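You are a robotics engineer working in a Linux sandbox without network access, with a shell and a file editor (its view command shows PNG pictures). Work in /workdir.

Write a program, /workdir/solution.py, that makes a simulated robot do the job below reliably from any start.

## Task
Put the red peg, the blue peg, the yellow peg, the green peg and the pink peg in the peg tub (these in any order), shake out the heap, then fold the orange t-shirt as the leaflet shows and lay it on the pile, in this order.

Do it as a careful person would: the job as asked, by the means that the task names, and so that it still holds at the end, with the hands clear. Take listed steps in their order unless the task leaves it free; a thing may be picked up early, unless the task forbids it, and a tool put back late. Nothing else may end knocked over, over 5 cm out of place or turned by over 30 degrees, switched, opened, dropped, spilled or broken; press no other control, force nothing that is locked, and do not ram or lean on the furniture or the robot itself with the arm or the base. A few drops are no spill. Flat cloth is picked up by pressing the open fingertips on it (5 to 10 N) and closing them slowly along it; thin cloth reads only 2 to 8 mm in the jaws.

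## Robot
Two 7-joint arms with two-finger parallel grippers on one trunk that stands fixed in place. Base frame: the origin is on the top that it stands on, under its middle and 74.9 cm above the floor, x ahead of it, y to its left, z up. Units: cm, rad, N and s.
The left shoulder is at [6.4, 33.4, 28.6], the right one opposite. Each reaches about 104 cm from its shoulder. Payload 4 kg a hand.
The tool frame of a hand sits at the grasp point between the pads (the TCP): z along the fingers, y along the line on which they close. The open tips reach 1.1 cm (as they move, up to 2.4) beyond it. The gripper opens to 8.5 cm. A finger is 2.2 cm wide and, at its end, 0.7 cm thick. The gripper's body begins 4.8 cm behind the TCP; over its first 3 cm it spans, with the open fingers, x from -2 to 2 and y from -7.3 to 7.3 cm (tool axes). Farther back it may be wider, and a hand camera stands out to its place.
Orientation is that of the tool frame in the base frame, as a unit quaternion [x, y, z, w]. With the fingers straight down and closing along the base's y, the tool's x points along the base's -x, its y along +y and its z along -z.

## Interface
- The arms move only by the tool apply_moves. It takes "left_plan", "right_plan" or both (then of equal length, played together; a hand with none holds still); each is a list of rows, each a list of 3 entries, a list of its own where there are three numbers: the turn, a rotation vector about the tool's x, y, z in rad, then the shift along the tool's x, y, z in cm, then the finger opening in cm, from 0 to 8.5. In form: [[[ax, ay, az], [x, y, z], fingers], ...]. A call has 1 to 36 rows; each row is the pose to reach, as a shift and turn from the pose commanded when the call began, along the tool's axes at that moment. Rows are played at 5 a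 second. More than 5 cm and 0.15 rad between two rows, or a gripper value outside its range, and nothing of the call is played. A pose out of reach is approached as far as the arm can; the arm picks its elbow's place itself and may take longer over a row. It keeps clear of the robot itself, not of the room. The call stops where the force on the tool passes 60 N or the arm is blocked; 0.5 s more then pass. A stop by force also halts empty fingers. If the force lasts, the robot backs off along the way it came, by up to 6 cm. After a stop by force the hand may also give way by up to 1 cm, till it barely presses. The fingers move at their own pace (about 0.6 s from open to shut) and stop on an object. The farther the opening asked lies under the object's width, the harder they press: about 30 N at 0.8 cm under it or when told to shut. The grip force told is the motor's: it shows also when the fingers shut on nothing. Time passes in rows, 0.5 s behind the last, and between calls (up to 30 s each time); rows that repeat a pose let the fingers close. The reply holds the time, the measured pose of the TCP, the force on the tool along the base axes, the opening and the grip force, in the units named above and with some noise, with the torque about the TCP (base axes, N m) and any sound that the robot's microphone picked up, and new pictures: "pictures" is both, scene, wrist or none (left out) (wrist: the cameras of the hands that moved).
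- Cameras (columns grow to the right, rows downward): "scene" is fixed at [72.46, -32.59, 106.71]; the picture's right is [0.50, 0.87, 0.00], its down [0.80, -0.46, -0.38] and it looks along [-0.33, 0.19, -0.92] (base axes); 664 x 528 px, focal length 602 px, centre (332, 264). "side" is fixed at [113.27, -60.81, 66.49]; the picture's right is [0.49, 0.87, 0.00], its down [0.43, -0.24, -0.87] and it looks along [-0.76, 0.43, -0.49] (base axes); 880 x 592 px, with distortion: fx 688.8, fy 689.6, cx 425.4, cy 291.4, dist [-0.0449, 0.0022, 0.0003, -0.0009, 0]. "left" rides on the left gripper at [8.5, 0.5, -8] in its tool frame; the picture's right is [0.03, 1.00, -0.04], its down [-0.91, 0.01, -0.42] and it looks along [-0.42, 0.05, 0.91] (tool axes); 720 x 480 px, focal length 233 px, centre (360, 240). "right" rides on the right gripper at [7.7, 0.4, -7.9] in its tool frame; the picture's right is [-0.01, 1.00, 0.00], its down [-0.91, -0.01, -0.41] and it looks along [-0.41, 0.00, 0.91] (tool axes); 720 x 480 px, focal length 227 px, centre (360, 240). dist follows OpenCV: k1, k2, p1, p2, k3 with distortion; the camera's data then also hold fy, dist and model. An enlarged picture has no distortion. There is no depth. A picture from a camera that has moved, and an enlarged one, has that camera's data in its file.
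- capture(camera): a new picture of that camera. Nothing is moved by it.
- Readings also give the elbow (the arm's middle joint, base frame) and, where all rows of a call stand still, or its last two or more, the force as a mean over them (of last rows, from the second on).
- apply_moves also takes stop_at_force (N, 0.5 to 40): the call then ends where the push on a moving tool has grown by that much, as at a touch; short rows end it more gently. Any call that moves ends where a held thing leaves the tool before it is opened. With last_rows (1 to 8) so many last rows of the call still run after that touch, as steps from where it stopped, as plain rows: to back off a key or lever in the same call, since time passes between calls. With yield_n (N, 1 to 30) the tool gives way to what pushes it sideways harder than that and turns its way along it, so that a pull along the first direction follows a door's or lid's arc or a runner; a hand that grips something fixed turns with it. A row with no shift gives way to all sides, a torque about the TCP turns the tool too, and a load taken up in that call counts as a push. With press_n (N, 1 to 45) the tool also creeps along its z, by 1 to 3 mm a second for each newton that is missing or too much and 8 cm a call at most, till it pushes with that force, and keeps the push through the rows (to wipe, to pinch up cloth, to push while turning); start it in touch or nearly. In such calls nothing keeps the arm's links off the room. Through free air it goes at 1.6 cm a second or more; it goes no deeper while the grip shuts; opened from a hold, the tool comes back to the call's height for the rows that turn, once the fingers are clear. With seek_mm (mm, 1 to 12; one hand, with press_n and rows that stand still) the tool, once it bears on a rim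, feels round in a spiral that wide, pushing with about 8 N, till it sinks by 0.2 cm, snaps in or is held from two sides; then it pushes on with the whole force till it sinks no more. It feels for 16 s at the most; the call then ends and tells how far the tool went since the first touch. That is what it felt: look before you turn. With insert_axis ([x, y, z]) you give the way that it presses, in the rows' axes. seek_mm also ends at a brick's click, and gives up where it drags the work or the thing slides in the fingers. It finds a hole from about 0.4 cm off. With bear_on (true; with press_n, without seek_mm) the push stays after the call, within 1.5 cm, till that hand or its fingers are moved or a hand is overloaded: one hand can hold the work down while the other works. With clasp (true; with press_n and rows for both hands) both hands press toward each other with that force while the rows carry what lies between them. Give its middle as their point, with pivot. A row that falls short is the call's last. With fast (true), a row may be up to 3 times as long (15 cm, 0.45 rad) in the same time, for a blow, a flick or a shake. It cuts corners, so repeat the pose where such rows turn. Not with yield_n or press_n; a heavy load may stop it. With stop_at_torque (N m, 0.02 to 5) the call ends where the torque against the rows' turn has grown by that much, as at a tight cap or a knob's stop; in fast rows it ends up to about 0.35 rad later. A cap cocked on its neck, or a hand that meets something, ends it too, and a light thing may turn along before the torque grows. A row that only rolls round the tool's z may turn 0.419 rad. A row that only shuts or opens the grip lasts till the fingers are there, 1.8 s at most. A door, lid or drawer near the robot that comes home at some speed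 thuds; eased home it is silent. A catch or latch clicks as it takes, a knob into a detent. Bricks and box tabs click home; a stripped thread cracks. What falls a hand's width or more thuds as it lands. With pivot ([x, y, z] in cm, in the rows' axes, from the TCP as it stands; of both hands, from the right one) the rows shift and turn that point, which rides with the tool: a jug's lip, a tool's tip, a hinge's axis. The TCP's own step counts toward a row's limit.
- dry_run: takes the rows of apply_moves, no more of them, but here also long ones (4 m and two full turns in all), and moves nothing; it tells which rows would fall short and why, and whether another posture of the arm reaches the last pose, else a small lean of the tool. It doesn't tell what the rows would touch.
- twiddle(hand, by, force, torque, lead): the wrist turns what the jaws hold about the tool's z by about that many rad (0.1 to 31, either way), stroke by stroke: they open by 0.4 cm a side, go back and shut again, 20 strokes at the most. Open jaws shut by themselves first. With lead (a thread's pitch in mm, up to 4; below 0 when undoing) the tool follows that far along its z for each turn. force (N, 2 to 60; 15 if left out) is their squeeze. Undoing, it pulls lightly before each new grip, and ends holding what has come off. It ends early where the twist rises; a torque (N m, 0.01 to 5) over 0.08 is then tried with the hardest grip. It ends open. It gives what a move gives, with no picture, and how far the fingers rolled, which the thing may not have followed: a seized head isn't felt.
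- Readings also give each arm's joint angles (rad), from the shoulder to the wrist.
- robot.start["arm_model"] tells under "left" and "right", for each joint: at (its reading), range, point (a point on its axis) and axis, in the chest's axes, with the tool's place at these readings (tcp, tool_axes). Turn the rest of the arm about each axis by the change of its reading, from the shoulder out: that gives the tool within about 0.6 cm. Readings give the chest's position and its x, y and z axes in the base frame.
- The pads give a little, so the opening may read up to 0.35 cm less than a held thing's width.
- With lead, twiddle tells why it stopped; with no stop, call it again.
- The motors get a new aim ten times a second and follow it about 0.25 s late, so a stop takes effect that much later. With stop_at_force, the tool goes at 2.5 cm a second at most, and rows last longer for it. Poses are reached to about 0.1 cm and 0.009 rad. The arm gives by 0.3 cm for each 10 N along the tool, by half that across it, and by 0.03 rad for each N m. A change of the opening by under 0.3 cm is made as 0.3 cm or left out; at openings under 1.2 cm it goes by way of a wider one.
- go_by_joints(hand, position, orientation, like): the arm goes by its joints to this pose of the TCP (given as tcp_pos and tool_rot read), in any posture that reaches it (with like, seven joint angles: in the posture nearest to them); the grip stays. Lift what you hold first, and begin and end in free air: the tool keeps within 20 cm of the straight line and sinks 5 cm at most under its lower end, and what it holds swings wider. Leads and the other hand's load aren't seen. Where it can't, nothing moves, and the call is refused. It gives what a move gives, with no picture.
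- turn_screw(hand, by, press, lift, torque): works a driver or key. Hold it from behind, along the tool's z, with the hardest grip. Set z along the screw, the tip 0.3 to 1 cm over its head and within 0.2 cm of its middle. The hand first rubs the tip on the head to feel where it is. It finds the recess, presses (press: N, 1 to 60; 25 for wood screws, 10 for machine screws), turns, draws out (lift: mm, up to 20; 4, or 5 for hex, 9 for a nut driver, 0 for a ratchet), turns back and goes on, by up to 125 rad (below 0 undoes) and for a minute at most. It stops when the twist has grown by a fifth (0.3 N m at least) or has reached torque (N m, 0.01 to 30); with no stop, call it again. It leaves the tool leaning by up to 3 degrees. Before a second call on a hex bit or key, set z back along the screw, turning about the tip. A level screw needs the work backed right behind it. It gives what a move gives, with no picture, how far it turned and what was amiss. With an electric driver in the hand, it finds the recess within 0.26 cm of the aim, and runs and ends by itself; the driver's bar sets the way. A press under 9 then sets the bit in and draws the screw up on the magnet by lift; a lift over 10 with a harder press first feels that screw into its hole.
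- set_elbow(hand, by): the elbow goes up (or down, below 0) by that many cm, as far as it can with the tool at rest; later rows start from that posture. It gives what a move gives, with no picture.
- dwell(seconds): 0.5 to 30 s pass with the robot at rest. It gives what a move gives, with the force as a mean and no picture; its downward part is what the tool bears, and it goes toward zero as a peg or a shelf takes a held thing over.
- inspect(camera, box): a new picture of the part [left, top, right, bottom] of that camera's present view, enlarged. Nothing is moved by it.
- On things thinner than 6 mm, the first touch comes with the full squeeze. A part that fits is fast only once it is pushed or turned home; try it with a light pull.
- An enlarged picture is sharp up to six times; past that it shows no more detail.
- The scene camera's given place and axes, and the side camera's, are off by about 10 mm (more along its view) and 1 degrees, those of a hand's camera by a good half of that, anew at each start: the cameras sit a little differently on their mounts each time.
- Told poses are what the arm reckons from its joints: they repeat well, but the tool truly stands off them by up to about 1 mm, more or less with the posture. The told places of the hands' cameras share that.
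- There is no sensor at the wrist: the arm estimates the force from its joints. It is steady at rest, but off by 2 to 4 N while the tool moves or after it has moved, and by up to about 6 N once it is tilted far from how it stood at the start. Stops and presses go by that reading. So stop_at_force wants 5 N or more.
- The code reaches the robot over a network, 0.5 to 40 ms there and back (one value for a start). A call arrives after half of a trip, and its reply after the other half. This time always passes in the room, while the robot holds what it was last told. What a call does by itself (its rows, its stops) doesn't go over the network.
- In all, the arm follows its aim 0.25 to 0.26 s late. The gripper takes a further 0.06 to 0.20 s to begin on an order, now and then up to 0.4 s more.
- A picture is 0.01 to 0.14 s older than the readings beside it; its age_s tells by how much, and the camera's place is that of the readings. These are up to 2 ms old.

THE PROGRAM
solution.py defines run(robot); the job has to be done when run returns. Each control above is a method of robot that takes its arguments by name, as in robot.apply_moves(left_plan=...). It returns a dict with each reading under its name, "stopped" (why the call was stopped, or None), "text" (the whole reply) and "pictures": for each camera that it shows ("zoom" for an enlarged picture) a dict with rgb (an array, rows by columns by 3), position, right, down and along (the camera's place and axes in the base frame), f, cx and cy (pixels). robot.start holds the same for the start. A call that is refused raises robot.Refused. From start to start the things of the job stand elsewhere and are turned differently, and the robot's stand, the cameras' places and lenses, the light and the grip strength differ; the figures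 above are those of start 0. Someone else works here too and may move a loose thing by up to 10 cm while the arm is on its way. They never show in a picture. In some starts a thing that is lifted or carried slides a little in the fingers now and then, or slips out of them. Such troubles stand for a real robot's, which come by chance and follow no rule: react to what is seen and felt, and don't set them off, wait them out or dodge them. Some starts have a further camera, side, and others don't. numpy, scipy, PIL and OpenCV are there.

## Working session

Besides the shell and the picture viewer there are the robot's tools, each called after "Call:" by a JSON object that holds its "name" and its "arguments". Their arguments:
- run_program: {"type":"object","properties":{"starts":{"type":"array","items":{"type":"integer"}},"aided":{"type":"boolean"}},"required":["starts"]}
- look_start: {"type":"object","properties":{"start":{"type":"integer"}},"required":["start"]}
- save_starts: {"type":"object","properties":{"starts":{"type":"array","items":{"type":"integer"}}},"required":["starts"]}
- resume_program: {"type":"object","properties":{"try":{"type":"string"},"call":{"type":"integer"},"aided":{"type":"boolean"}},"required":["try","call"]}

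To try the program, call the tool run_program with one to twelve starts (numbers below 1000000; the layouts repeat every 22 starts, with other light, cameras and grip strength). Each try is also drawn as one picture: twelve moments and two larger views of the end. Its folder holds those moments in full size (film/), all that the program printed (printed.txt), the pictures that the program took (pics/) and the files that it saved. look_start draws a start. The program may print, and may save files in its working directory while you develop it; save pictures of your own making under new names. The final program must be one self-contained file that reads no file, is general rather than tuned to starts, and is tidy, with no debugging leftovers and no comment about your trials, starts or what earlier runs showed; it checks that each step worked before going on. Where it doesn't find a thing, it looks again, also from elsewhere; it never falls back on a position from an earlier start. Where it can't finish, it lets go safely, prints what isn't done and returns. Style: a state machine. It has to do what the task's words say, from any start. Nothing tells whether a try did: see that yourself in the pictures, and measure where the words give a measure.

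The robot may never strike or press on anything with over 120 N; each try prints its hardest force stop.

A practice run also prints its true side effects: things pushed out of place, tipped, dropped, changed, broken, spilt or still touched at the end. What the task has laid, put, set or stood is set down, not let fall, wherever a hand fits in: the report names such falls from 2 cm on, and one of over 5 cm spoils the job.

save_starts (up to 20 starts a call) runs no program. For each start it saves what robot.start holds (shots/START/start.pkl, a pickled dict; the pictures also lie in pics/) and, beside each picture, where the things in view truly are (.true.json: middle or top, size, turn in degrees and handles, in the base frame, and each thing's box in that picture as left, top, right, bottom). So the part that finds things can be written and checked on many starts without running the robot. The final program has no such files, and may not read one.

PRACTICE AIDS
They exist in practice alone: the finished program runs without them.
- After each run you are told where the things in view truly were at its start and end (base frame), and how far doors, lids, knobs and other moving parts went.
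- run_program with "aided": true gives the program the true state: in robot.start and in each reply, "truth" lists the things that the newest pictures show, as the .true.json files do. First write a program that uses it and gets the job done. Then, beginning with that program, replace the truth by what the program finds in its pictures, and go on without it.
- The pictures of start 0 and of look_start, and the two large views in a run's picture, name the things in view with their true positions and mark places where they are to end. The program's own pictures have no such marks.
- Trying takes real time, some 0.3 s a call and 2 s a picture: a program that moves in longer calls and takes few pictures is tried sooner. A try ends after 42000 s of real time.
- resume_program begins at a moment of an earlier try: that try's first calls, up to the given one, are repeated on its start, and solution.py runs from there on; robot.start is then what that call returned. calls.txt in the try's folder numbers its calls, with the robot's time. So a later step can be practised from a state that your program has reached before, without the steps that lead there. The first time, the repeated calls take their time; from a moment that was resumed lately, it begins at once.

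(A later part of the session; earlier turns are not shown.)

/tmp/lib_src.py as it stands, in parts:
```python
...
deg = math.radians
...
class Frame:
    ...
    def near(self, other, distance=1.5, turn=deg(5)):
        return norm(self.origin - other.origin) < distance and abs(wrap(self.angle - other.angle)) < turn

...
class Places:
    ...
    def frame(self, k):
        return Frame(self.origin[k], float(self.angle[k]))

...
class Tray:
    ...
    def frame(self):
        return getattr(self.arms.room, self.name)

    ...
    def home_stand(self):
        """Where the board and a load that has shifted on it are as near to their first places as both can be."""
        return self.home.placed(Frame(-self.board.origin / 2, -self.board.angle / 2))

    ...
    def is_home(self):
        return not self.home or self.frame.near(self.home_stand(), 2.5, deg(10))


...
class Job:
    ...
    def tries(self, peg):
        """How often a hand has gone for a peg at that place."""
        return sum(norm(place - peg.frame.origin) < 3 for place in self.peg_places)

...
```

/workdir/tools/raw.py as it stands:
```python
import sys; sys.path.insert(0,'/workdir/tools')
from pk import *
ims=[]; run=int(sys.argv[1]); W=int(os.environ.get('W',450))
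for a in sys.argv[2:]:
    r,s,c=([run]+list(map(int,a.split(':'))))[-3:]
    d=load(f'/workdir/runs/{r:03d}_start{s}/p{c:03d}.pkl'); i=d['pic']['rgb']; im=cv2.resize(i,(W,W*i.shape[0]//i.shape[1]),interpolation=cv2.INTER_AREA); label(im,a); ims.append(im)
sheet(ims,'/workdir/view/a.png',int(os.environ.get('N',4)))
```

```bash
cd /workdir && cat dev/src/40_cloth.py
```

```text
# ---------------------------------------------------------------- handling cloth

def uncrossed(angle):
    """The direction from the right hand to the left one, counted so that the arms don't cross on the way to another."""
    return math.pi / 2 + wrap(angle - math.pi / 2)


@dataclass
class Fold:
    """A spot of the cloth, where and how high it is to be let go, and how far the open fingers then stroke on."""
    spot: Spot
    target: np.ndarray
    height: float
    stroke: float


class Cloth:
    """Pinches, lifts, shakes and lays cloth."""

    def __init__(self, arms, room):
        self.arms, self.room = arms, room

    def holds(self, hand, least=0.0):
        return self.arms.grip[hand] == 0 and self.arms.opening(hand) > max(least, 0.08)

    def check_held(self, hands):
        if not all(map(self.holds, hands)):
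            raise Trouble("the cloth left the fingers")

    def finger_levels(self, spot):
        """What each open finger would come down on at a spot; where it has no room, that counts as endlessly high."""
        room = self.room
        corners = np.array([[spot.at + side * reach * spot.inward + edge * across(spot.inward) for edge in (-1.3, 1.3)
                             for reach in (spot.opening / 2, spot.opening / 2 + 1)] for side in (1, -1)])
        free = room.grid.at(room.top, corners) & (norm(corners[..., None, :] - POSTS).min(-1) > 6.0)
        for frame, size in ((room.tub, TUB), (room.leaflet, LEAFLET)):
            free &= (np.abs(frame.local(corners)) > np.add(size, 2) / 2).any(-1)
        return np.where(free, room.surface(corners), np.inf).max(1)

    def level_spot(self, spot, toward=None):
        """The spot, moved inward or toward a point as far as is needed for both fingers to stand on one level."""
        for shift in np.arange(0, 4.6, 0.5):
            moved = replace(spot, at=spot.at + shift * (spot.inward if toward is None else unit(toward - spot.at)))
            first, second = self.finger_levels(moved)
            if first == second < np.inf:
                any_way = (self.finger_levels(replace(moved, inward=across(spot.inward))) == first).all()
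                return moved if any_way else replace(moved, slack=min(spot.slack, deg(15)))
        return spot

    def over_spot(self, spot, height):
        level = np.nan_to_num(self.finger_levels(spot), posinf=self.room.surface(spot.at)).max()
        return Way(xyz(spot.at, level + spot.thickness + height), spot.opening, float(angle_of(spot.inward)), spot.slack,
                   scoop=spot.scoop * spot.inward)

    def pinch(self, spots, then, clearance=12.0):
        """Press the open fingertips on each spot and close them along the cloth."""
        arms = self.arms
        if any(np.isinf(self.finger_levels(spot)).any() for spot in spots.values()):
            raise Trouble("the fingers have no room there")
        presses = {hand: self.over_spot(spot, 0.15) for hand, spot in spots.items()}
        arms.travel({hand: self.over_spot(spot, 5.0) for hand, spot in spots.items()}, clearance,
                    {hand: [presses[hand]] + then[hand] for hand in spots})
        arms.go({hand: [way] for hand, way in presses.items()}, then, pace=(1.8, 0.1), hold=1)
        pressed = {hand: np.r_[spots[hand].at, max(way.at[2], arms.tip(hand)[2] - 0.3), arms.pose(hand)[3:]]
                   for hand, way in presses.items()}
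        for attempt in range(3):
            shut = {}
            for hand, pose in pressed.items():
                jaws = across(along(pose[3]))
                slide = 0.3 * pose[6] * (jaws @ spots[hand].inward) * jaws
                shut[hand] = [pose + [*slide, -0.3 - 0.25 * over(pose[4:6] @ along(pose[3])), 0, 0, 0, -pose[6]]]
            arms.play(shut)
            pressed = {hand: pose + [*(0.7 * spots[hand].inward), -0.25 * (arms.force(hand)[2] < 12), 0, 0, 0, 0.5]
                       for hand, pose in pressed.items() if not self.holds(hand, spots[hand].least * (attempt < 2))}
            if not pressed:
                return
            if attempt < 2:
                arms.play({hand: [pose + [0, 0, 2, 0, 0, 0, 0]] * 3 + [pose] * 2 for hand, pose in pressed.items()})
        raise Trouble("the fingers closed on nothing")

    def let_go(self, hands, opening=4.0, strokes=None):
        """Open the fingers, stroke on with them to turn the pinched edge over if `strokes` tells so, and lift them."""
        arms = self.arms
        arms.nudge({hand: 0.1 * UP for hand in hands}, grip=opening)
        ends = {hand: Way(arms.tip(hand) + xyz(strokes[hand] if strokes else (0, 0), 0.0), opening, arms.pose(hand)[3] + math.pi / 2,
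                          tilt=deg(63), cant=deg(56), lean=arms.pose(hand)[4:6]) for hand in hands}
        if strokes:
            arms.go({hand: [end] for hand, end in ends.items()}, pace=(1.6, 0.1))
        arms.go({hand: [replace(end, at=end.at + 7 * UP, slack=deg(15))] for hand, end in ends.items()})

    def swing(self, fold):
        """The ways of a pinched edge as it is folded over; the last one is the end of the stroke."""
        spot, target, room = fold.spot, fold.target, self.room
        start, level, landing = spot.bite, room.surface(spot.at), room.surface(target) + fold.height
        t = np.array([0.17, 0.35, 0.55, 0.78, 1.0])
        share = 0.3 * (1 - np.cos(math.pi * t)) + 0.4 * t
        arc = xyz(start + share[:, None] * (target - start),
                  level + share * (landing - level) + (0.36 * norm(target - start) + 0.5) * np.sin(math.pi * t))
        return [Way(point, 0.0, float(angle_of(spot.inward)), min(spot.slack + deg(15), deg(90)), deg(56), deg(48), rigid=2.0)
                for point in (*arc, xyz(target + self.free_stroke(target, spot.inward, fold.stroke), landing))]

    def free_stroke(self, start, direction, most):
        """As much of a stroke as keeps the fingers off the things on the table."""
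        lengths = np.arange(0, most + 0.1, 0.5)
        free = self.room.grid.at(self.room.clear, start[:2] + (lengths[:, None] + 2.0) * direction) > 2.0
        return lengths[np.logical_and.accumulate(free)].max(initial=0.0) * direction

    def folders(self, folds):
        """The cost of making these folds at once, and which hand is to make which."""
        choices = []
        for hands in itertools.permutations(HANDS, len(folds)):
            ways = {hand: [self.over_spot(fold.spot, 0.0), *self.swing(fold)[2::3]] for hand, fold in zip(hands, folds)}
            choices.append((self.arms.cost(ways), dict(zip(hands, folds))))
        return min(choices, key=lambda choice: choice[0])

    def fold(self, folds):
        ways = {hand: self.swing(fold) for hand, fold in folds.items()}
        self.pinch({hand: fold.spot for hand, fold in folds.items()}, ways)
        self.lay(ways, 3.5, (3.2, 0.13))

    def lay(self, ways, opening, pace=STEADY):
        """Carry the cloth through all ways but the last, let go of it and stroke on to the last."""
        self.arms.go({hand: path[:-1] for hand, path in ways.items()}, {hand: path[-1:] for hand, path in ways.items()}, pace=pace)
        self.check_held(ways)
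        self.let_go(ways, opening, {hand: path[-1].at - path[-2].at for hand, path in ways.items()})

    def line(self):
        """The middle of the two hands, the direction from the right to the left one, and their distance."""
        left, right = (self.arms.tip(hand) for hand in HANDS)
        return (left + right) / 2, float(angle_of(left - right)), float(norm(left - right))

    @staticmethod
    def abreast(start, *stops):
        """Both hands' ways through stops given like `line`, with the arms never crossing."""
        stops = [np.r_[middle, uncrossed(angle), span] for middle, angle, span in (start, *stops)]
        ways = {hand: [] for hand in HANDS}
        for a, b in zip(stops, stops[1:]):
            count = max(1, math.ceil(norm(b[:3] - a[:3]) / 22), math.ceil(abs(b[3] - a[3]) / deg(25)))
            for stop, hand in itertools.product(np.linspace(a, b, count + 1)[1:], HANDS):
                ways[hand].append(Way(stop[:3] + SIDE[hand] * xyz(along(stop[3]) * stop[4] / 2, 0.0), turn=(b[3] - a[3]) / count))
        return ways

    def stretch(self, widest):
        """Draw the hands apart till the cloth is taut."""
        middle, angle, span = self.line()
        if widest > span + 1:
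            self.arms.go(self.abreast(self.line(), (middle, angle, widest)), pace=(1.2, 0.1), stop_at_force=6)
        self.check_held(HANDS)
        return self.line()[2] - 1.2

    def shake(self, hands, direction, size, times):
        beat = size * np.array([[*direction, -1.0], [*direction, -1.0], [0, 0, 0], [0, 0, 0]])
        self.arms.nudge({hand: np.tile(beat, (times, 1)) for hand in hands}, pace=(14.0, 0.44))
        self.check_held(hands)


STAND_OFF, CLASP = 2.8, 14


@dataclass
class Tray:
    """A board with a load, which is slid over the table between the flat sides of the shut fingers."""
    arms: Arms
    name: str                   # the names of its own frame and of its load's in the room
    load: str
    size: tuple
    load_size: tuple
    top: float
    board: Frame = field(default_factory=lambda: Frame(np.zeros(2), 0.0))       # in its own frame
    home: Frame = None
    came_from: Frame = None

    @property
    def frame(self):
        return getattr(self.arms.room, self.name)

    def things(self, frame):
        """Its own frame and its load's if it stood in that frame, or nowhere if that is None."""
        return {self.load: frame and frame.placed(self.frame.seen(getattr(self.arms.room, self.load))), self.name: frame}

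    def stands_at(self, frame):
        for name, thing in self.things(frame).items():
            setattr(self.arms.room, name, thing)
        self.arms.room.update()

    def holds(self):
        """The pairs of points, in its own frame, at which the left and the right hand could clasp the board."""
        for axis, side, offset in itertools.product((0, 1), (1, -1), (-1, 0, 1)):
            out, beside = np.eye(2)[axis], np.eye(2)[1 - axis]
            reach = offset * min(self.size[1 - axis] / 2 - 3.5, 9.5)
            yield self.board.world(reach * beside + np.outer([side, -side], out) * (self.size[axis] / 2 + 1.0))

    def on_the_way(self, shift, turn, share):
        """Where the board is, and its angle, after a share of a slide, which bows away from the robot."""
        bow = np.minimum(np.abs(shift), (7.0, 0.0)) / 2 * math.sin(math.pi * share)
        return self.frame.origin + share * shift + bow, self.frame.angle + share * turn

    def stands(self, avoid=()):
        """Places round the board's, and the cost of sliding it to each without meeting certain points."""
        x, y, turn = (a.ravel() for a in np.mgrid[-42:43:3, -42:43:3, -90:91:15])
        start = Places(self.frame.origin, self.frame.angle)
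        halfway, stands = (Places(*self.on_the_way(np.c_[x, y], np.radians(turn), share)) for share in (0.5, 1))
        outline, room = Frame(np.zeros(2), 0.0).corners(np.add(self.size, 4)), self.arms.room
        cost = 0.4 * np.min([sum(pair_strain(p.at(left + out * (left - right)), p.at(right + out * (right - left)))
                                 for p in (start, stands) for out in (0, 0.45)) for left, right in self.holds()], 0)
        with room.as_if(**self.things(None)):
            cost += 2 * sum(places.crowding(room, outline, (4.0, 4.0)) for places in (stands, halfway))
        cost += 0.3 * over(2.5, np.min([room.grid.at(room.inland, stands.at(corner)) for corner in outline], 0))
        cost += 3 * over(8.0, room.grid.at(room.inland, stands.at(self.frame.local(getattr(room, self.load).origin))))
        cost += 10 * over(18.0, stands.origin[:, 0])
        cost += 100 * (np.minimum(stands.gap(self.size, avoid), halfway.gap(self.size, avoid)) < 2.5)
        return stands, np.where(np.hypot(x, y) + np.abs(turn) > 0, cost + 1.0 + 0.03 * np.hypot(x, y) + 0.025 * np.abs(turn), 0)

    def ways(self, hold, frames, gap=0.0, height=0.05):
        out, turns = unit(hold[0] - hold[1]), np.diff([frame.angle for frame in (frames[0], *frames)])
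        return {hand: [Way(xyz(frame.world(point + SIDE[hand] * gap * out), self.arms.room.table + height), 0.0,
                           frame.angle + angle_of(out) + math.pi / 2, deg(15), deg(6), deg(56), turn=turn, lean=np.zeros(2),
                           beside=(self.things(frame)[self.load], self.load_size, self.top), rigid=2.0 * (gap < STAND_OFF))
                       for frame, turn in zip(frames, turns)] for hand, point in zip(HANDS, hold)}

    def above(self, hold, frame):
        return {hand: replace(path[0], tilt=deg(42)) for hand, path in self.ways(hold, [frame], STAND_OFF, 10.5).items()}

    def plan(self, goal):
        """The cost of sliding the board to a goal, the best hold for it and the frames on the way."""
        room, start, costs = self.arms.room, self.frame, []
        shift, turn = goal.origin - start.origin, wrap(goal.angle - start.angle)
        frames = [Frame(*self.on_the_way(shift, turn, share))
                  for share in np.linspace(0, 1, 2 + int(max(abs(turn) / deg(12), norm(shift) / 7)))]
        likely = sorted(self.holds(), key=lambda hold: sum(pair_strain(*xyz(f.world(hold), 0.0)) for f in (start, goal)))
        with room.as_if(**self.things(None)):
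            level = room.grid.depth(room.floor + room.heights == 0)
            for hold in likely[:4]:
                first, slide, last = self.above(hold, start), self.ways(hold, frames, 1.5), self.above(hold, frames[-1])
                ways = {hand: [first[hand], *slide[hand], last[hand]] for hand in HANDS}
                spare = room.grid.at(level, np.array([way.at for path in ways.values() for way in path])).min()
                costs.append(self.arms.plan(ways, False)[1] + 4 * over(2.5, spare))
        return min(costs), likely[np.argmin(costs)], frames

    def slide(self, goal):
        arms = self.arms
        _, hold, frames = self.plan(goal)
        self.home, self.came_from = self.home or self.frame, self.frame
        beside, onward = self.ways(hold, frames[:1], STAND_OFF), self.ways(hold, frames, 0.5)
        with arms.room.as_if(**self.things(None)):
            arms.travel(self.above(hold, self.frame), 16.0, {hand: beside[hand] + onward[hand] for hand in HANDS})
            arms.go(beside, onward, pace=GENTLE)
            poses = arms.plan(onward)[0]
            arms.play({hand: path[:1] for hand, path in poses.items()}, (1.2, 0.1))
            arms.play({hand: path[:1] for hand, path in poses.items()}, hold=4, clasp=True, press_n=CLASP)
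            clasped = self.feel(hold, self.frame.angle)
            for k, frame in enumerate(frames[1:], 1):
                clasped = clasped and self.push(hold, frame, {hand: path[k] for hand, path in poses.items()})
            outward = unit(np.subtract(*self.frame.world(hold)))
            arms.nudge({hand: xyz(2.3 * SIDE[hand] * outward, 0.6) for hand in HANDS}, pace=GENTLE)
            beside = self.ways(hold, [self.frame], STAND_OFF, 0.6)
            arms.go({hand: [*beside[hand], way] for hand, way in self.above(hold, self.frame).items()})
        if not clasped:
            raise Trouble("the hands did not hold the board")

    def push(self, hold, frame, poses):
        """Slide the clasped board a short way, with the fingertips just on the table; returns whether they are still on it."""
        arms, ends = self.arms, {}
        turned = unit(np.subtract(*frame.world(hold))) - unit(np.subtract(*self.frame.world(hold)))
        for hand, pose in poses.items():
            tip = arms.tip(hand)
            sink = max(np.clip(0.03 * (7 - arms.force(hand)[2]), -0.4, 0.2), min(1.5 * (tip[2] - pose[2] - 0.15), 0.5))
            give = 0.35 * SIDE[hand] * turned @ along(azimuth(hand, tip))       # an arm that is pushed outward rises
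            end = np.r_[frame.world(self.frame.local(tip[:2])), tip[2] - sink - give, pose[3:]]
            ends[hand] = [arms.pose(hand) - [0, 0, sink, 0, 0, 0, 0], end]
        try:
            arms.play(ends, (1.4, 0.06), hold=1, clasp=True, press_n=CLASP)
            for hand in HANDS:
                arms.raise_elbow(hand)
        finally:
            clasped = self.feel(hold, frame.angle)
        return clasped

    def feel(self, hold, angle):
        """Note where the board stands between the hands, turned to about that angle; returns whether they are on it."""
        left, right = ((tcp + 2.0 * axes[:, 2])[:2] for tcp, axes in map(self.arms.tool, HANDS))
        angle += wrap(angle_of(left - right) - angle_of(hold[0] - hold[1]) - angle)
        self.stands_at(Frame(Frame((left + right) / 2, angle).world(-hold.mean(0)), angle))
        return abs(norm(left - right) - norm(hold[0] - hold[1])) < 1.8

    def home_stand(self):
        """Where the board and a load that has shifted on it are as near to their first places as both can be."""
        return self.home.placed(Frame(-self.board.origin / 2, -self.board.angle / 2))

    def slide_home(self):
        """Slide the board back to where it stood, or only turn it if it has more than one hold's turn to go."""
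        turn = self.frame.seen(self.home_stand()).angle
        self.slide(self.home_stand() if abs(turn) < deg(100) else replace(self.frame, angle=self.frame.angle + turn / 2))

    def is_home(self):
        return not self.home or self.frame.near(self.home_stand(), 2.5, deg(10))
```

```bash
cd /workdir && grep -n 'room {\|   pile \[' runs/047_start155/log.txt | cut -c1-230 | head -12; awk '/== fetch_pile/{f=1} /== lay_on_pile/{f=0} f' runs/047_start155/log.txt | cut -c1-170 | head -30; ls runs/047_start155/p2[0-9][0-9].pkl | tr '\n' ' ' | sed 's#runs/047_start155/##g'; W=450 N=3 python3 tools/raw.py 47 155:238 155:241 155:252
```

```text
13:   room {'table': -0.4, 'leaflet': ([-19.3, 10.3], 101), 'pile': ([25.0, 52.2], 8), 'board': ([26.5, -11.5], 0), 'tub': ([26.5, -11.5], 0), 'heap': array([ 5.31226054, 16.61494253])}
20:   room {'table': np.float64(-0.019210289728993746), 'leaflet': ([-19.3, 10.3], 101), 'pile': ([25.0, 52.2], 8), 'board': ([26.5, -11.5], 0), 'tub': ([26.5, -11.5], 0), 'heap': array([ 5.31226054, 16.61494253])}
124:   room {'table': np.float64(-0.019210289728993746), 'leaflet': ([-19.3, 10.3], 101), 'pile': ([26.6, 50.9], 191), 'board': ([26.9, -11.5], 1), 'tub': ([16.8, -12.0], -88), 'heap': array([ 5.31226054, 16.61494253])}
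255:   pile [26.9, 51.1] 192.0 true [26.4, 51.0, 3.9] 100.0
270:   pile [33.6, 47.2] 177.0 true [32.7, 47.4, 3.9] 87.0
294:   pile [33.7, 47.2] 177.6 true [32.7, 47.4, 3.9] 87.0
308:   pile [28.3, 51.1] 195.1 true [26.5, 50.7, 3.9] 105.0
324:   pile [28.3, 51.2] 195.7 true [26.5, 50.7, 3.9] 105.0
340:   pile [28.3, 51.2] 195.4 true [26.5, 50.7, 3.9] 105.0
356:   pile [28.3, 51.1] 195.4 true [26.5, 50.7, 3.9] 105.0
== fetch_pile t=402.6 c208
== see_pile t=402.6 c208
   c209 [2941s] t=407.7 apply_m20 L[35.9,49.4,26.1] h105 l[-0,0] o3.91 F[-3,2,-2] sw3
   c210 [2942s] t=407.7 capture
   pile [26.9, 51.1] 192.0 true [26.4, 51.0, 3.9] 100.0
   c211 [2970s] t=423.0 apply_m17 L[14.6,63.1,10.5] h102 l[0,-0] o0.0 F[0,1,-1] sw9 R[20.5,35.2,10.4] h102 l[-11,12] o0.0 F[-0,-0,0] sw9
   c212 [2972s] t=424.1 set_elb L[14.6,63.1,10.3] h102 l[0,-0] o0.0 F[1,1,0] sw6
   c213 [2974s] t=425.4 set_elb R[20.5,35.2,10.6] h102 l[-11,12] o0.0 F[-0,0,0] sw5
   c214 [2977s] t=427.2 apply_m5 L[14.7,63.1,0] h102 l[1,-6] o0.0 F[-1,3,-2] sw7 R[20.6,35.1,-0.1] h102 l[-9,4] o0.0 F[-1,1,0] sw5
   c215 [2979s] t=428.2 apply_m2 L[15,61.1,0] h102 l[1,-6] o0.0 F[-1,2,-1] sw6 R[20.2,37.3,0.1] h102 l[-9,4] o0.0 F[0,-5,2] sw3
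   c216 [2983s] t=429.8 apply_m5 L[15.1,61,0.1] h102 l[1,-5] o0.0 F[-5,12,-1] sw6 R[20.2,37.5,0.1] h102 l[-9,3] o0.0 F[1,-14,4] sw3
   c217 [2990s] t=431.9 apply_m8 L[22.5,60.9,0.1] h95 l[0,-4] o0.0 F[-6,16,1] sw7 R[24.3,36.9,-0.1] h94 l[-1,5] o0.0 F[-0,-14,4] sw5
   c218 [2993s] t=433.0 set_elb R[24.3,36.9,-0.1] h94 l[-1,5] o0.0 F[0,-14,3] sw4
   c219 [2997s] t=434.6 apply_m5 L[24.1,60.6,-0.1] h87 l[-0,-4] o0.0 F[-2,18,3] sw6 R[23,36.6,-0.1] h87 l[0,5] o0.0 F[2,-15,5] sw5
   c220 [2999s] t=435.3 apply_m1 L[24.1,61.8,0.3] h87 l[-0,-4] o0.0 F[-1,2,-2] sw6 R[22.3,34.9,0.5] h87 l[0,5] o0.0 F[-1,-0,-0] sw5
   c221 [3002s] t=437.4 apply_m4 L[24.4,63,10.3] h88 l[7,-8] o0.0 F[-2,1,-2] sw5 R[23,34.4,10.5] h87 l[0,7] o0.0 F[-0,0,-0] sw5
== see_pile t=437.4 c221
   c222 [3008s] t=442.6 apply_m18 L[41,44.8,26.2] h90 l[0,0] o3.99 F[-2,0,-2] sw2 R[42,-43.9,36.1] h30 l[-0,-0] o3.0 F[-0,-0,-0] sw5
   c223 [3009s] t=442.6 capture
   pile [33.6, 47.2] 177.0 true [32.7, 47.4, 3.9] 87.0
p207.pkl p208.pkl p210.pkl p223.pkl p225.pkl p226.pkl p238.pkl p239.pkl p241.pkl p252.pkl p256.pkl p260.pkl p264.pkl p268.pkl p282.pkl /workdir/view/a.png (300, 1350, 3)
```

View /workdir/view/a.png

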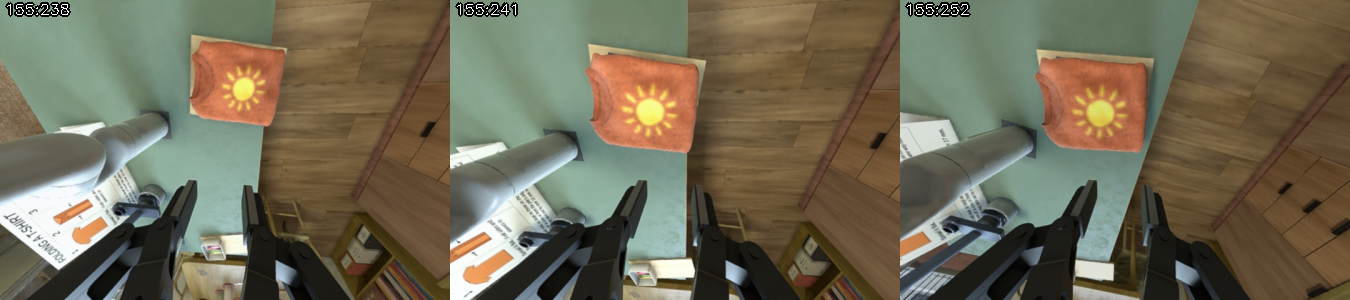

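```bash
cd /workdir && cat > /tmp/e.py <<'EOF'
import sys; sys.path.insert(0,'tools'); from ed import F
with F('50') as f:
    f.rep('''        """Look at the peg from close above till the hand is well placed, and pick it up."""''',
'''        """Look at the peg from close above till the hand is well placed, and pick it up.

        Gloss can hide its colour from there; then a place at which it has twice shown from farther off will do.
        """''')
    f.rep('''(12 if peg.colour == aimed.colour else 2.5):
                return self.choose_peg
''','''(12 if peg.colour == aimed.colour else 2.5):
                if not aimed.whole or self.tries(aimed) < 2:
                    return self.choose_peg
                peg = aimed
''')
with F('40') as f:
    f.rep('''    def is_home(self):
        return not self.home or self.frame.near(self.home_stand(), 2.5, deg(10))''',
'''    def is_home(self, within):
        return not self.home or self.frame.near(self.home_stand(), within, deg(4 * within))''')
with F('70') as f:
    f.rep('''            if not tray.is_home():
''','''            if not tray.is_home(min(2.0 + 0.5 * self.visits[step], 3.5)):
''')
    f.rep("elif not tray.is_home():","elif not tray.is_home(3.5):")
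EOF
python3 /tmp/e.py; grep -n 'is_home' dev/src/*.py; ST=check_pile python3 tools/strips.py 47
```

```text
dev/src/40_cloth.py:295:    def is_home(self, within):
dev/src/70_fold.py:247:            if not tray.is_home(min(2.0 + 0.5 * self.visits[step], 3.5)):
dev/src/70_fold.py:250:        elif not tray.is_home(3.5):
/workdir/view/a.png (480, 1800, 3)
```

View /workdir/view/a.png

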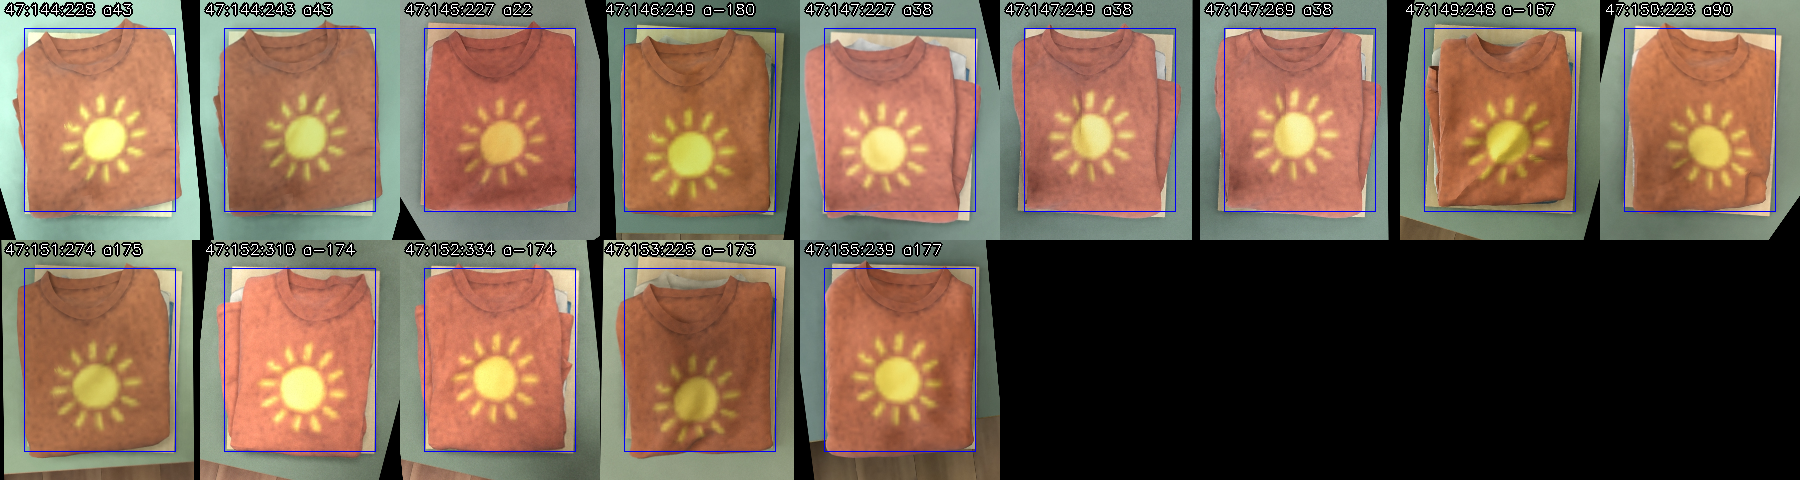

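```bash
cd /workdir && cat dev/src/60_spread.py
```

```text
    # ---- shaking out and spreading

    def study_pile(self):
        """See just where the pile stands and which way its collars point."""
        room = self.room
        self.fallback = self.study_pile
        if not self.again("study pile", 3):
            return self.survey
        doubts = self.visits["study pile"] - 1
        self.views.append(self.look(room.pile.corners((34, 30)), 32.0 + 8 * doubts, doubts > 0))
        self.eyes.calibrate(self.views)
        aimed, found = room.pile, find_pile(self.views[-1], room, room.pile)
        room.pile = found or aimed
        room.update()
        return self.make_room if found and norm(found.origin - aimed.origin) < 7 else self.study_pile

    def make_room(self):
        """Slide the peg board aside if the shirt can't well be folded where it stands."""
        room, board = self.room, self.board
        self.fallback = self.make_room
        if board.home:
            self.see_board()
        self.layout = Layout(room, self.pile)
        if self.layout.cost > CRAMPED and self.again("make room", 2):
            least, best = self.layout.cost - 5, None
            with room.as_if(**board.things(None)):
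                wanted = [bench.world(RIM[::4]) for _, bench in Layout(room, self.pile).benches.values()]
            stands, sliding = board.stands([room.heap + 9 * along(a) for a in range(6)])
            sliding += 5 * np.abs(stands.angle - room.board.angle) + 0.2 * over(8.0, stands.gap(PEG_BOARD, wanted)) ** 2
            for _, stand in stands.few(sliding, 3):
                with room.as_if(**board.things(stand)):
                    cost = Layout(room, self.pile).cost + board.plan(stand)[0]
                if cost < least:
                    least, best = cost, stand
            if best:
                board.slide(best)
                return self.make_room
        self.laid = Frame(room.heap, 0.0).corners((34, 34))
        self.fallback = self.shake_out
        return self.shake_out

    def see_board(self):
        self.room.tub = find_tub(self.see_tray(self.board, find_board), self.room) or self.room.tub
        self.room.update()

    def see_shirt(self, height=0.5):
        """Look at where the shirt was left, and from elsewhere if it is not all in view."""
        room, points = self.room, self.laid
        for attempt in range(4):
            view = self.look(points, 46.0, attempt > 1)
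            shirt = Shirt(view, room, Grid(Frame(points.mean(0), 0.0), (110, 110), 0.5), height)
            if not shirt.found:
                points = Frame(self.layout.middle + 20 * along(2.1 * attempt), 0.0).corners((50, 50))
                continue
            frame, size = shirt.grid.rectangle(shirt.mask)
            rim = shirt.grid.depth(shirt.mask)
            self.laid = points = cv2.convexHull((shirt.outline + 3 * unit(shirt.outline - shirt.centre)).astype(np.float32))[::2, 0]
            around = shirt.tones[(rim < -0.9) & (rim > -2), 2]
            if 4 * np.isnan(around).mean() + np.mean(around < -1.3) < 0.03 or attempt > 1:
                for picture in (self.eyes.enlarge(view, xyz(frame.corners(size + 4), room.table)), view):
                    self.shirt = Shirt(picture, room, Grid(Frame(frame.origin, 0.0), (72, 72), 0.125), height)
                    if self.shirt.found and self.shirt.area > 0.92 * shirt.area:
                        return self.shirt
        raise Trouble("the t-shirt is not to be seen")

    def trail(self, spot, shakes):
        """Lift the shirt by one spot, shake it and draw it out on the table; returns where the spot ends."""
        arms, cloth, table = self.arms, self.cloth, self.room.table
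        spot, outline = cloth.level_spot(spot), np.array([(-2, 4), (48, 8), (48, -8), (-2, -4)])
        places = Places.roomy(self.room, outline)
        cost = places.crowding(self.room, outline)
        cost += np.minimum(pair_strain(places.at((0, 0)), places.at((46, 0))), pair_strain(places.at((46, 0)), places.at((0, 0))))
        cost += 0.05 * norm(places.at((23, 0))[:, :2] - self.layout.middle)
        (_, lane), hand = min(((places.best(cost + arms.cost({h: [cloth.over_spot(spot, 0.0)]}) + strain(h, places.at((0, 0)))
                                            + strain(h, places.at((40, 0), 52))), h) for h in HANDS), key=lambda c: c[0][0])
        top = xyz(lane.world((28, 0)), table + 57)
        lift = [Way(xyz(spot.at, table + 16)), Way((xyz(self.shirt.centre, table + 30) + top) / 2), Way(top)]
        lay = [Way(xyz(lane.world((ahead, 0)), table + height)) for ahead, height in LAY_BY_ONE_END]
        lay[-1].at[2] += self.room.surface(lane.origin) - table
        cloth.pinch({hand: spot}, {hand: lift}, 16.0)
        arms.go({hand: lift}, {hand: lay}, pace=BRISK)
        if shakes:
            cloth.shake([hand], -0.4 * along(azimuth(hand, top)), 10.0, shakes)
        arms.go({hand: lay})
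        cloth.check_held([hand])
        self.laid = lane.world([(-4, 8), (52, 12), (52, -12), (-4, -8)])
        cloth.let_go([hand], 5.5)
        return lane.origin

    def shake_out(self):
        """Hanging from any spot, the shirt's lowest point is an end of it; from that end, the opposite one."""
        if not self.again("shake out", 11):
            return self.give_up
        shirt, self.widest, self.visits["lay_by_hem"] = self.see_shirt(), 0.0, 0
        frame, follows = shirt.match()
        angles = frame.angle + np.radians((-135, 135) if follows[RIM_HEM].sum() > 15 else range(0, 360, 30))
        rim = [shirt.spot(shirt.outermost(along(a)), 2.0) for a in angles]
        held = self.trail(min(rim, key=lambda spot: min(strain(h, xyz(spot.at, 0.0)) for h in HANDS)
                              + 0.5 * over(10.0, self.room.grid.at(self.room.clear, spot.at))
                              - 0.1 * norm(spot.at - shirt.centre)), 3)
        shirt = self.see_shirt()
        held = self.trail(shirt.spot(shirt.farthest(held)), 1)
        shirt = self.see_shirt()
        tail = shirt.farthest(held)
        self.relay([self.cloth.level_spot(shirt.spot(end)) for end in (tail, shirt.farthest(tail))], DIAGONAL + 1,
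                   LAY_BY_DIAGONAL, np.array([(-2, 25), (26, 10), (26, -10), (-2, -25)]),
                   lambda places: 0.5 * places.one_hand((20, 0)))
        return self.judge

    def judge(self):
        """See how the shirt lies, and what brings it nearer to lying flat and face down where it can be folded."""
        self.fallback = self.judge
        shirt = self.see_shirt()
        frame, follows = shirt.match()
        self.frame, here = frame, Places(frame.origin, frame.angle)
        hem, top = follows[RIM_HEM].sum(), follows[RIM[:, 0] > 24].sum()
        hem_off = norm(frame.local(shirt.corners(frame, deg(135))) - [HEM, HEM * MIRROR]).max()
        collar_off = norm(shirt.collar(frame) - [NECK, NECK * MIRROR]).max()
        body, yoke = shirt.covers(frame, (2, 31), (-13, 14)), shirt.covers(frame, (31, 38), (-13, 14))
        slack = 0.25 * over(self.visits.get("lay", 0), 4)
        sleeves_lie = shirt.sleeves(frame) > 2.0 - slack
        hem_lies, top_lies = hem_off < 2.7 + slack and hem > 15, collar_off < 2.4 + slack and yoke > 0.96
        self.measures = dict(hem=hem, top=top, hem_off=hem_off, collar_off=collar_off, body=body, yoke=yoke, area=shirt.area, sun=shirt.grid.area(shirt.sun), fold=self.layout.folding(here)[0], move=self.layout.moving_on(here)[0])  # DEV
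        if hem_lies and top_lies and sleeves_lie and body > 0.97 and shirt.area > 1235 and not shirt.face_up:
            if self.layout.folding(here, BODY)[0] < self.layout.moving_on(here)[0] + 8 or not self.again("move the shirt", 2):
                return self.fold_sides
        if not self.again("lay", 20):
            return self.give_up
        if hem_lies and top < 10 and self.visits["lay_by_hem"]:
            return self.shake_out
        if shirt.area > self.widest + 60:
            self.widest, self.visits["lay_by_hem"], self.visits["lay_by_shoulders"] = shirt.area, 0, 0
        for possible, state in ((hem_lies, self.lay_by_hem), (top > 25 - 10 * hem_lies and yoke > 0.85, self.lay_by_shoulders),
                                (hem > 8 and follows.sum() > 24, self.lay_by_hem)):
            if possible and self.again(state.__name__, 1 if hem_lies and top_lies and not sleeves_lie else 2):
                self.visits["lay_by_hem" if state == self.lay_by_shoulders else "lay_by_shoulders"] = 0
                return state
        return self.shake_out

    def corner_spot(self, corner, edge, body):
        """A pinch at a corner, from which an edge runs one way and the body another."""
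        return self.cloth.level_spot(Spot(corner + 1.6 * edge + 1.1 * body, body, 3.6), corner + 9 * (edge + body))

    def lay_by_hem(self):
        shirt, frame = self.shirt, self.frame
        spots = [self.corner_spot(corner, -side * frame.left, frame.ahead)
                 if norm(frame.local(corner) - HEM * (1, side)) < 3 else self.cloth.level_spot(shirt.spot(corner))
                 for side, corner in zip((1, -1), shirt.corners(frame, deg(135)))]
        self.relay(spots, 31.0, LAY_BY_HEM, OUTLINE, self.layout.spreading, shirt.face_up)
        return self.judge

    def lay_by_shoulders(self):
        shirt, frame = self.shirt, self.frame
        spots = [self.corner_spot(shirt.nearest(frame.world(SHOULDER_TIP * (1, side))), -side * frame.left, -frame.ahead)
                 for side in (1, -1)]
        self.relay(spots, 31.0, LAY_BY_SHOULDERS, OUTLINE, self.layout.spreading, shirt.face_up)
        return self.judge

    def relay(self, spots, widest, path, outline, wish, flip=None):
        """Lift the shirt by two spots, draw them taut, shake it and lay it down again.

        It is laid where its outline has room and `wish` costs least, turned over or not if `flip` tells.
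        """
        arms, cloth, table, centre = self.arms, self.cloth, self.room.table, self.shirt.centre
        places = Places.roomy(self.room, outline)
        cost = places.crowding(self.room, outline) + wish(places)
        (first, highest), (last, _) = path[0], path[-1]
        half, choices = widest / 2 - 2, []
        low = list(itertools.product(np.linspace(last, 0.75 * last + 0.25 * first, 5), (half + 1, -half - 1)))
        free = np.minimum(self.room.clear, self.room.inland + 1)
        cost += 0.4 * np.max([over(3.5, self.room.grid.at(free, places.at(point))) for point in low], 0) ** 2
        for pair in (spots, spots[::-1]):
            grasp = dict(zip(HANDS, pair))
            picking = arms.cost({hand: [cloth.over_spot(spot, 0.0)] for hand, spot in grasp.items()})
            picking += pair_strain(xyz(pair[0].at, 0.0), xyz(pair[1].at, 0.0))
            lying = np.sign((first - last) * across(centre - pair[1].at) @ (pair[0].at - pair[1].at))
            for side in (1, -1) if flip is None else (-lying if flip else lying,):
                laying = sum(places.two_hands((ahead, half), side, height) for ahead, height in (path[0], path[-1]))
                for least, frame in places.few(cost + laying, 4):
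                    ends = {hand: [Way(xyz(frame.world((ahead, SIDE[hand] * side * half)), table + height))
                                   for ahead, height in (path[0], path[-1])] for hand in HANDS}
                    choices.append((least + picking + arms.cost(ends), frame, side, grasp))
        _, frame, side, grasp = min(choices, key=lambda choice: choice[0])
        left, right = grasp["left"].bite, grasp["right"].bite
        middle, angle, span = (left + right) / 2, float(angle_of(left - right)), float(norm(left - right))
        final = frame.angle + side * math.pi / 2
        top = xyz(frame.world((0.6 * first + 0.4 * last, 0)), table + highest + 5)
        lift = cloth.abreast((xyz(middle, table), angle, span), (xyz(0.6 * middle + 0.4 * centre, table + 15), angle, span),
                             (xyz((centre + top[:2]) / 2, table + highest - 6), angle, span), (top, final, span))
        cloth.pinch(grasp, lift)
        self.laid = frame.world(outline)
        arms.go(lift, pace=(7.0, 0.2))
        cloth.check_held(HANDS)
        span = cloth.stretch(widest)
        cloth.shake(HANDS, -0.7 * np.sign(frame.ahead[0] + 1e-6) * frame.ahead, 4.5, 2)
        floor, forward = self.room.surface(frame.world(low[:2])).max(), np.sign(last - first) * frame.ahead
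        floors = [max(floor, self.room.highest(frame.world(low), 2.5))] * (len(path) - 1) + [floor]
        lay = cloth.abreast(cloth.line(), *[(xyz(frame.world((ahead, 0)), max(table + height, floor + 0.8)), final, span)
                                            for (ahead, height), floor in zip(path, floors)])
        for path in lay.values():
            path.append(Way(path[-1].at + xyz(cloth.free_stroke(path[-1].at, forward, 5.0 * bool(flip)), 0.0)))
        cloth.lay(lay, 4.0)
```

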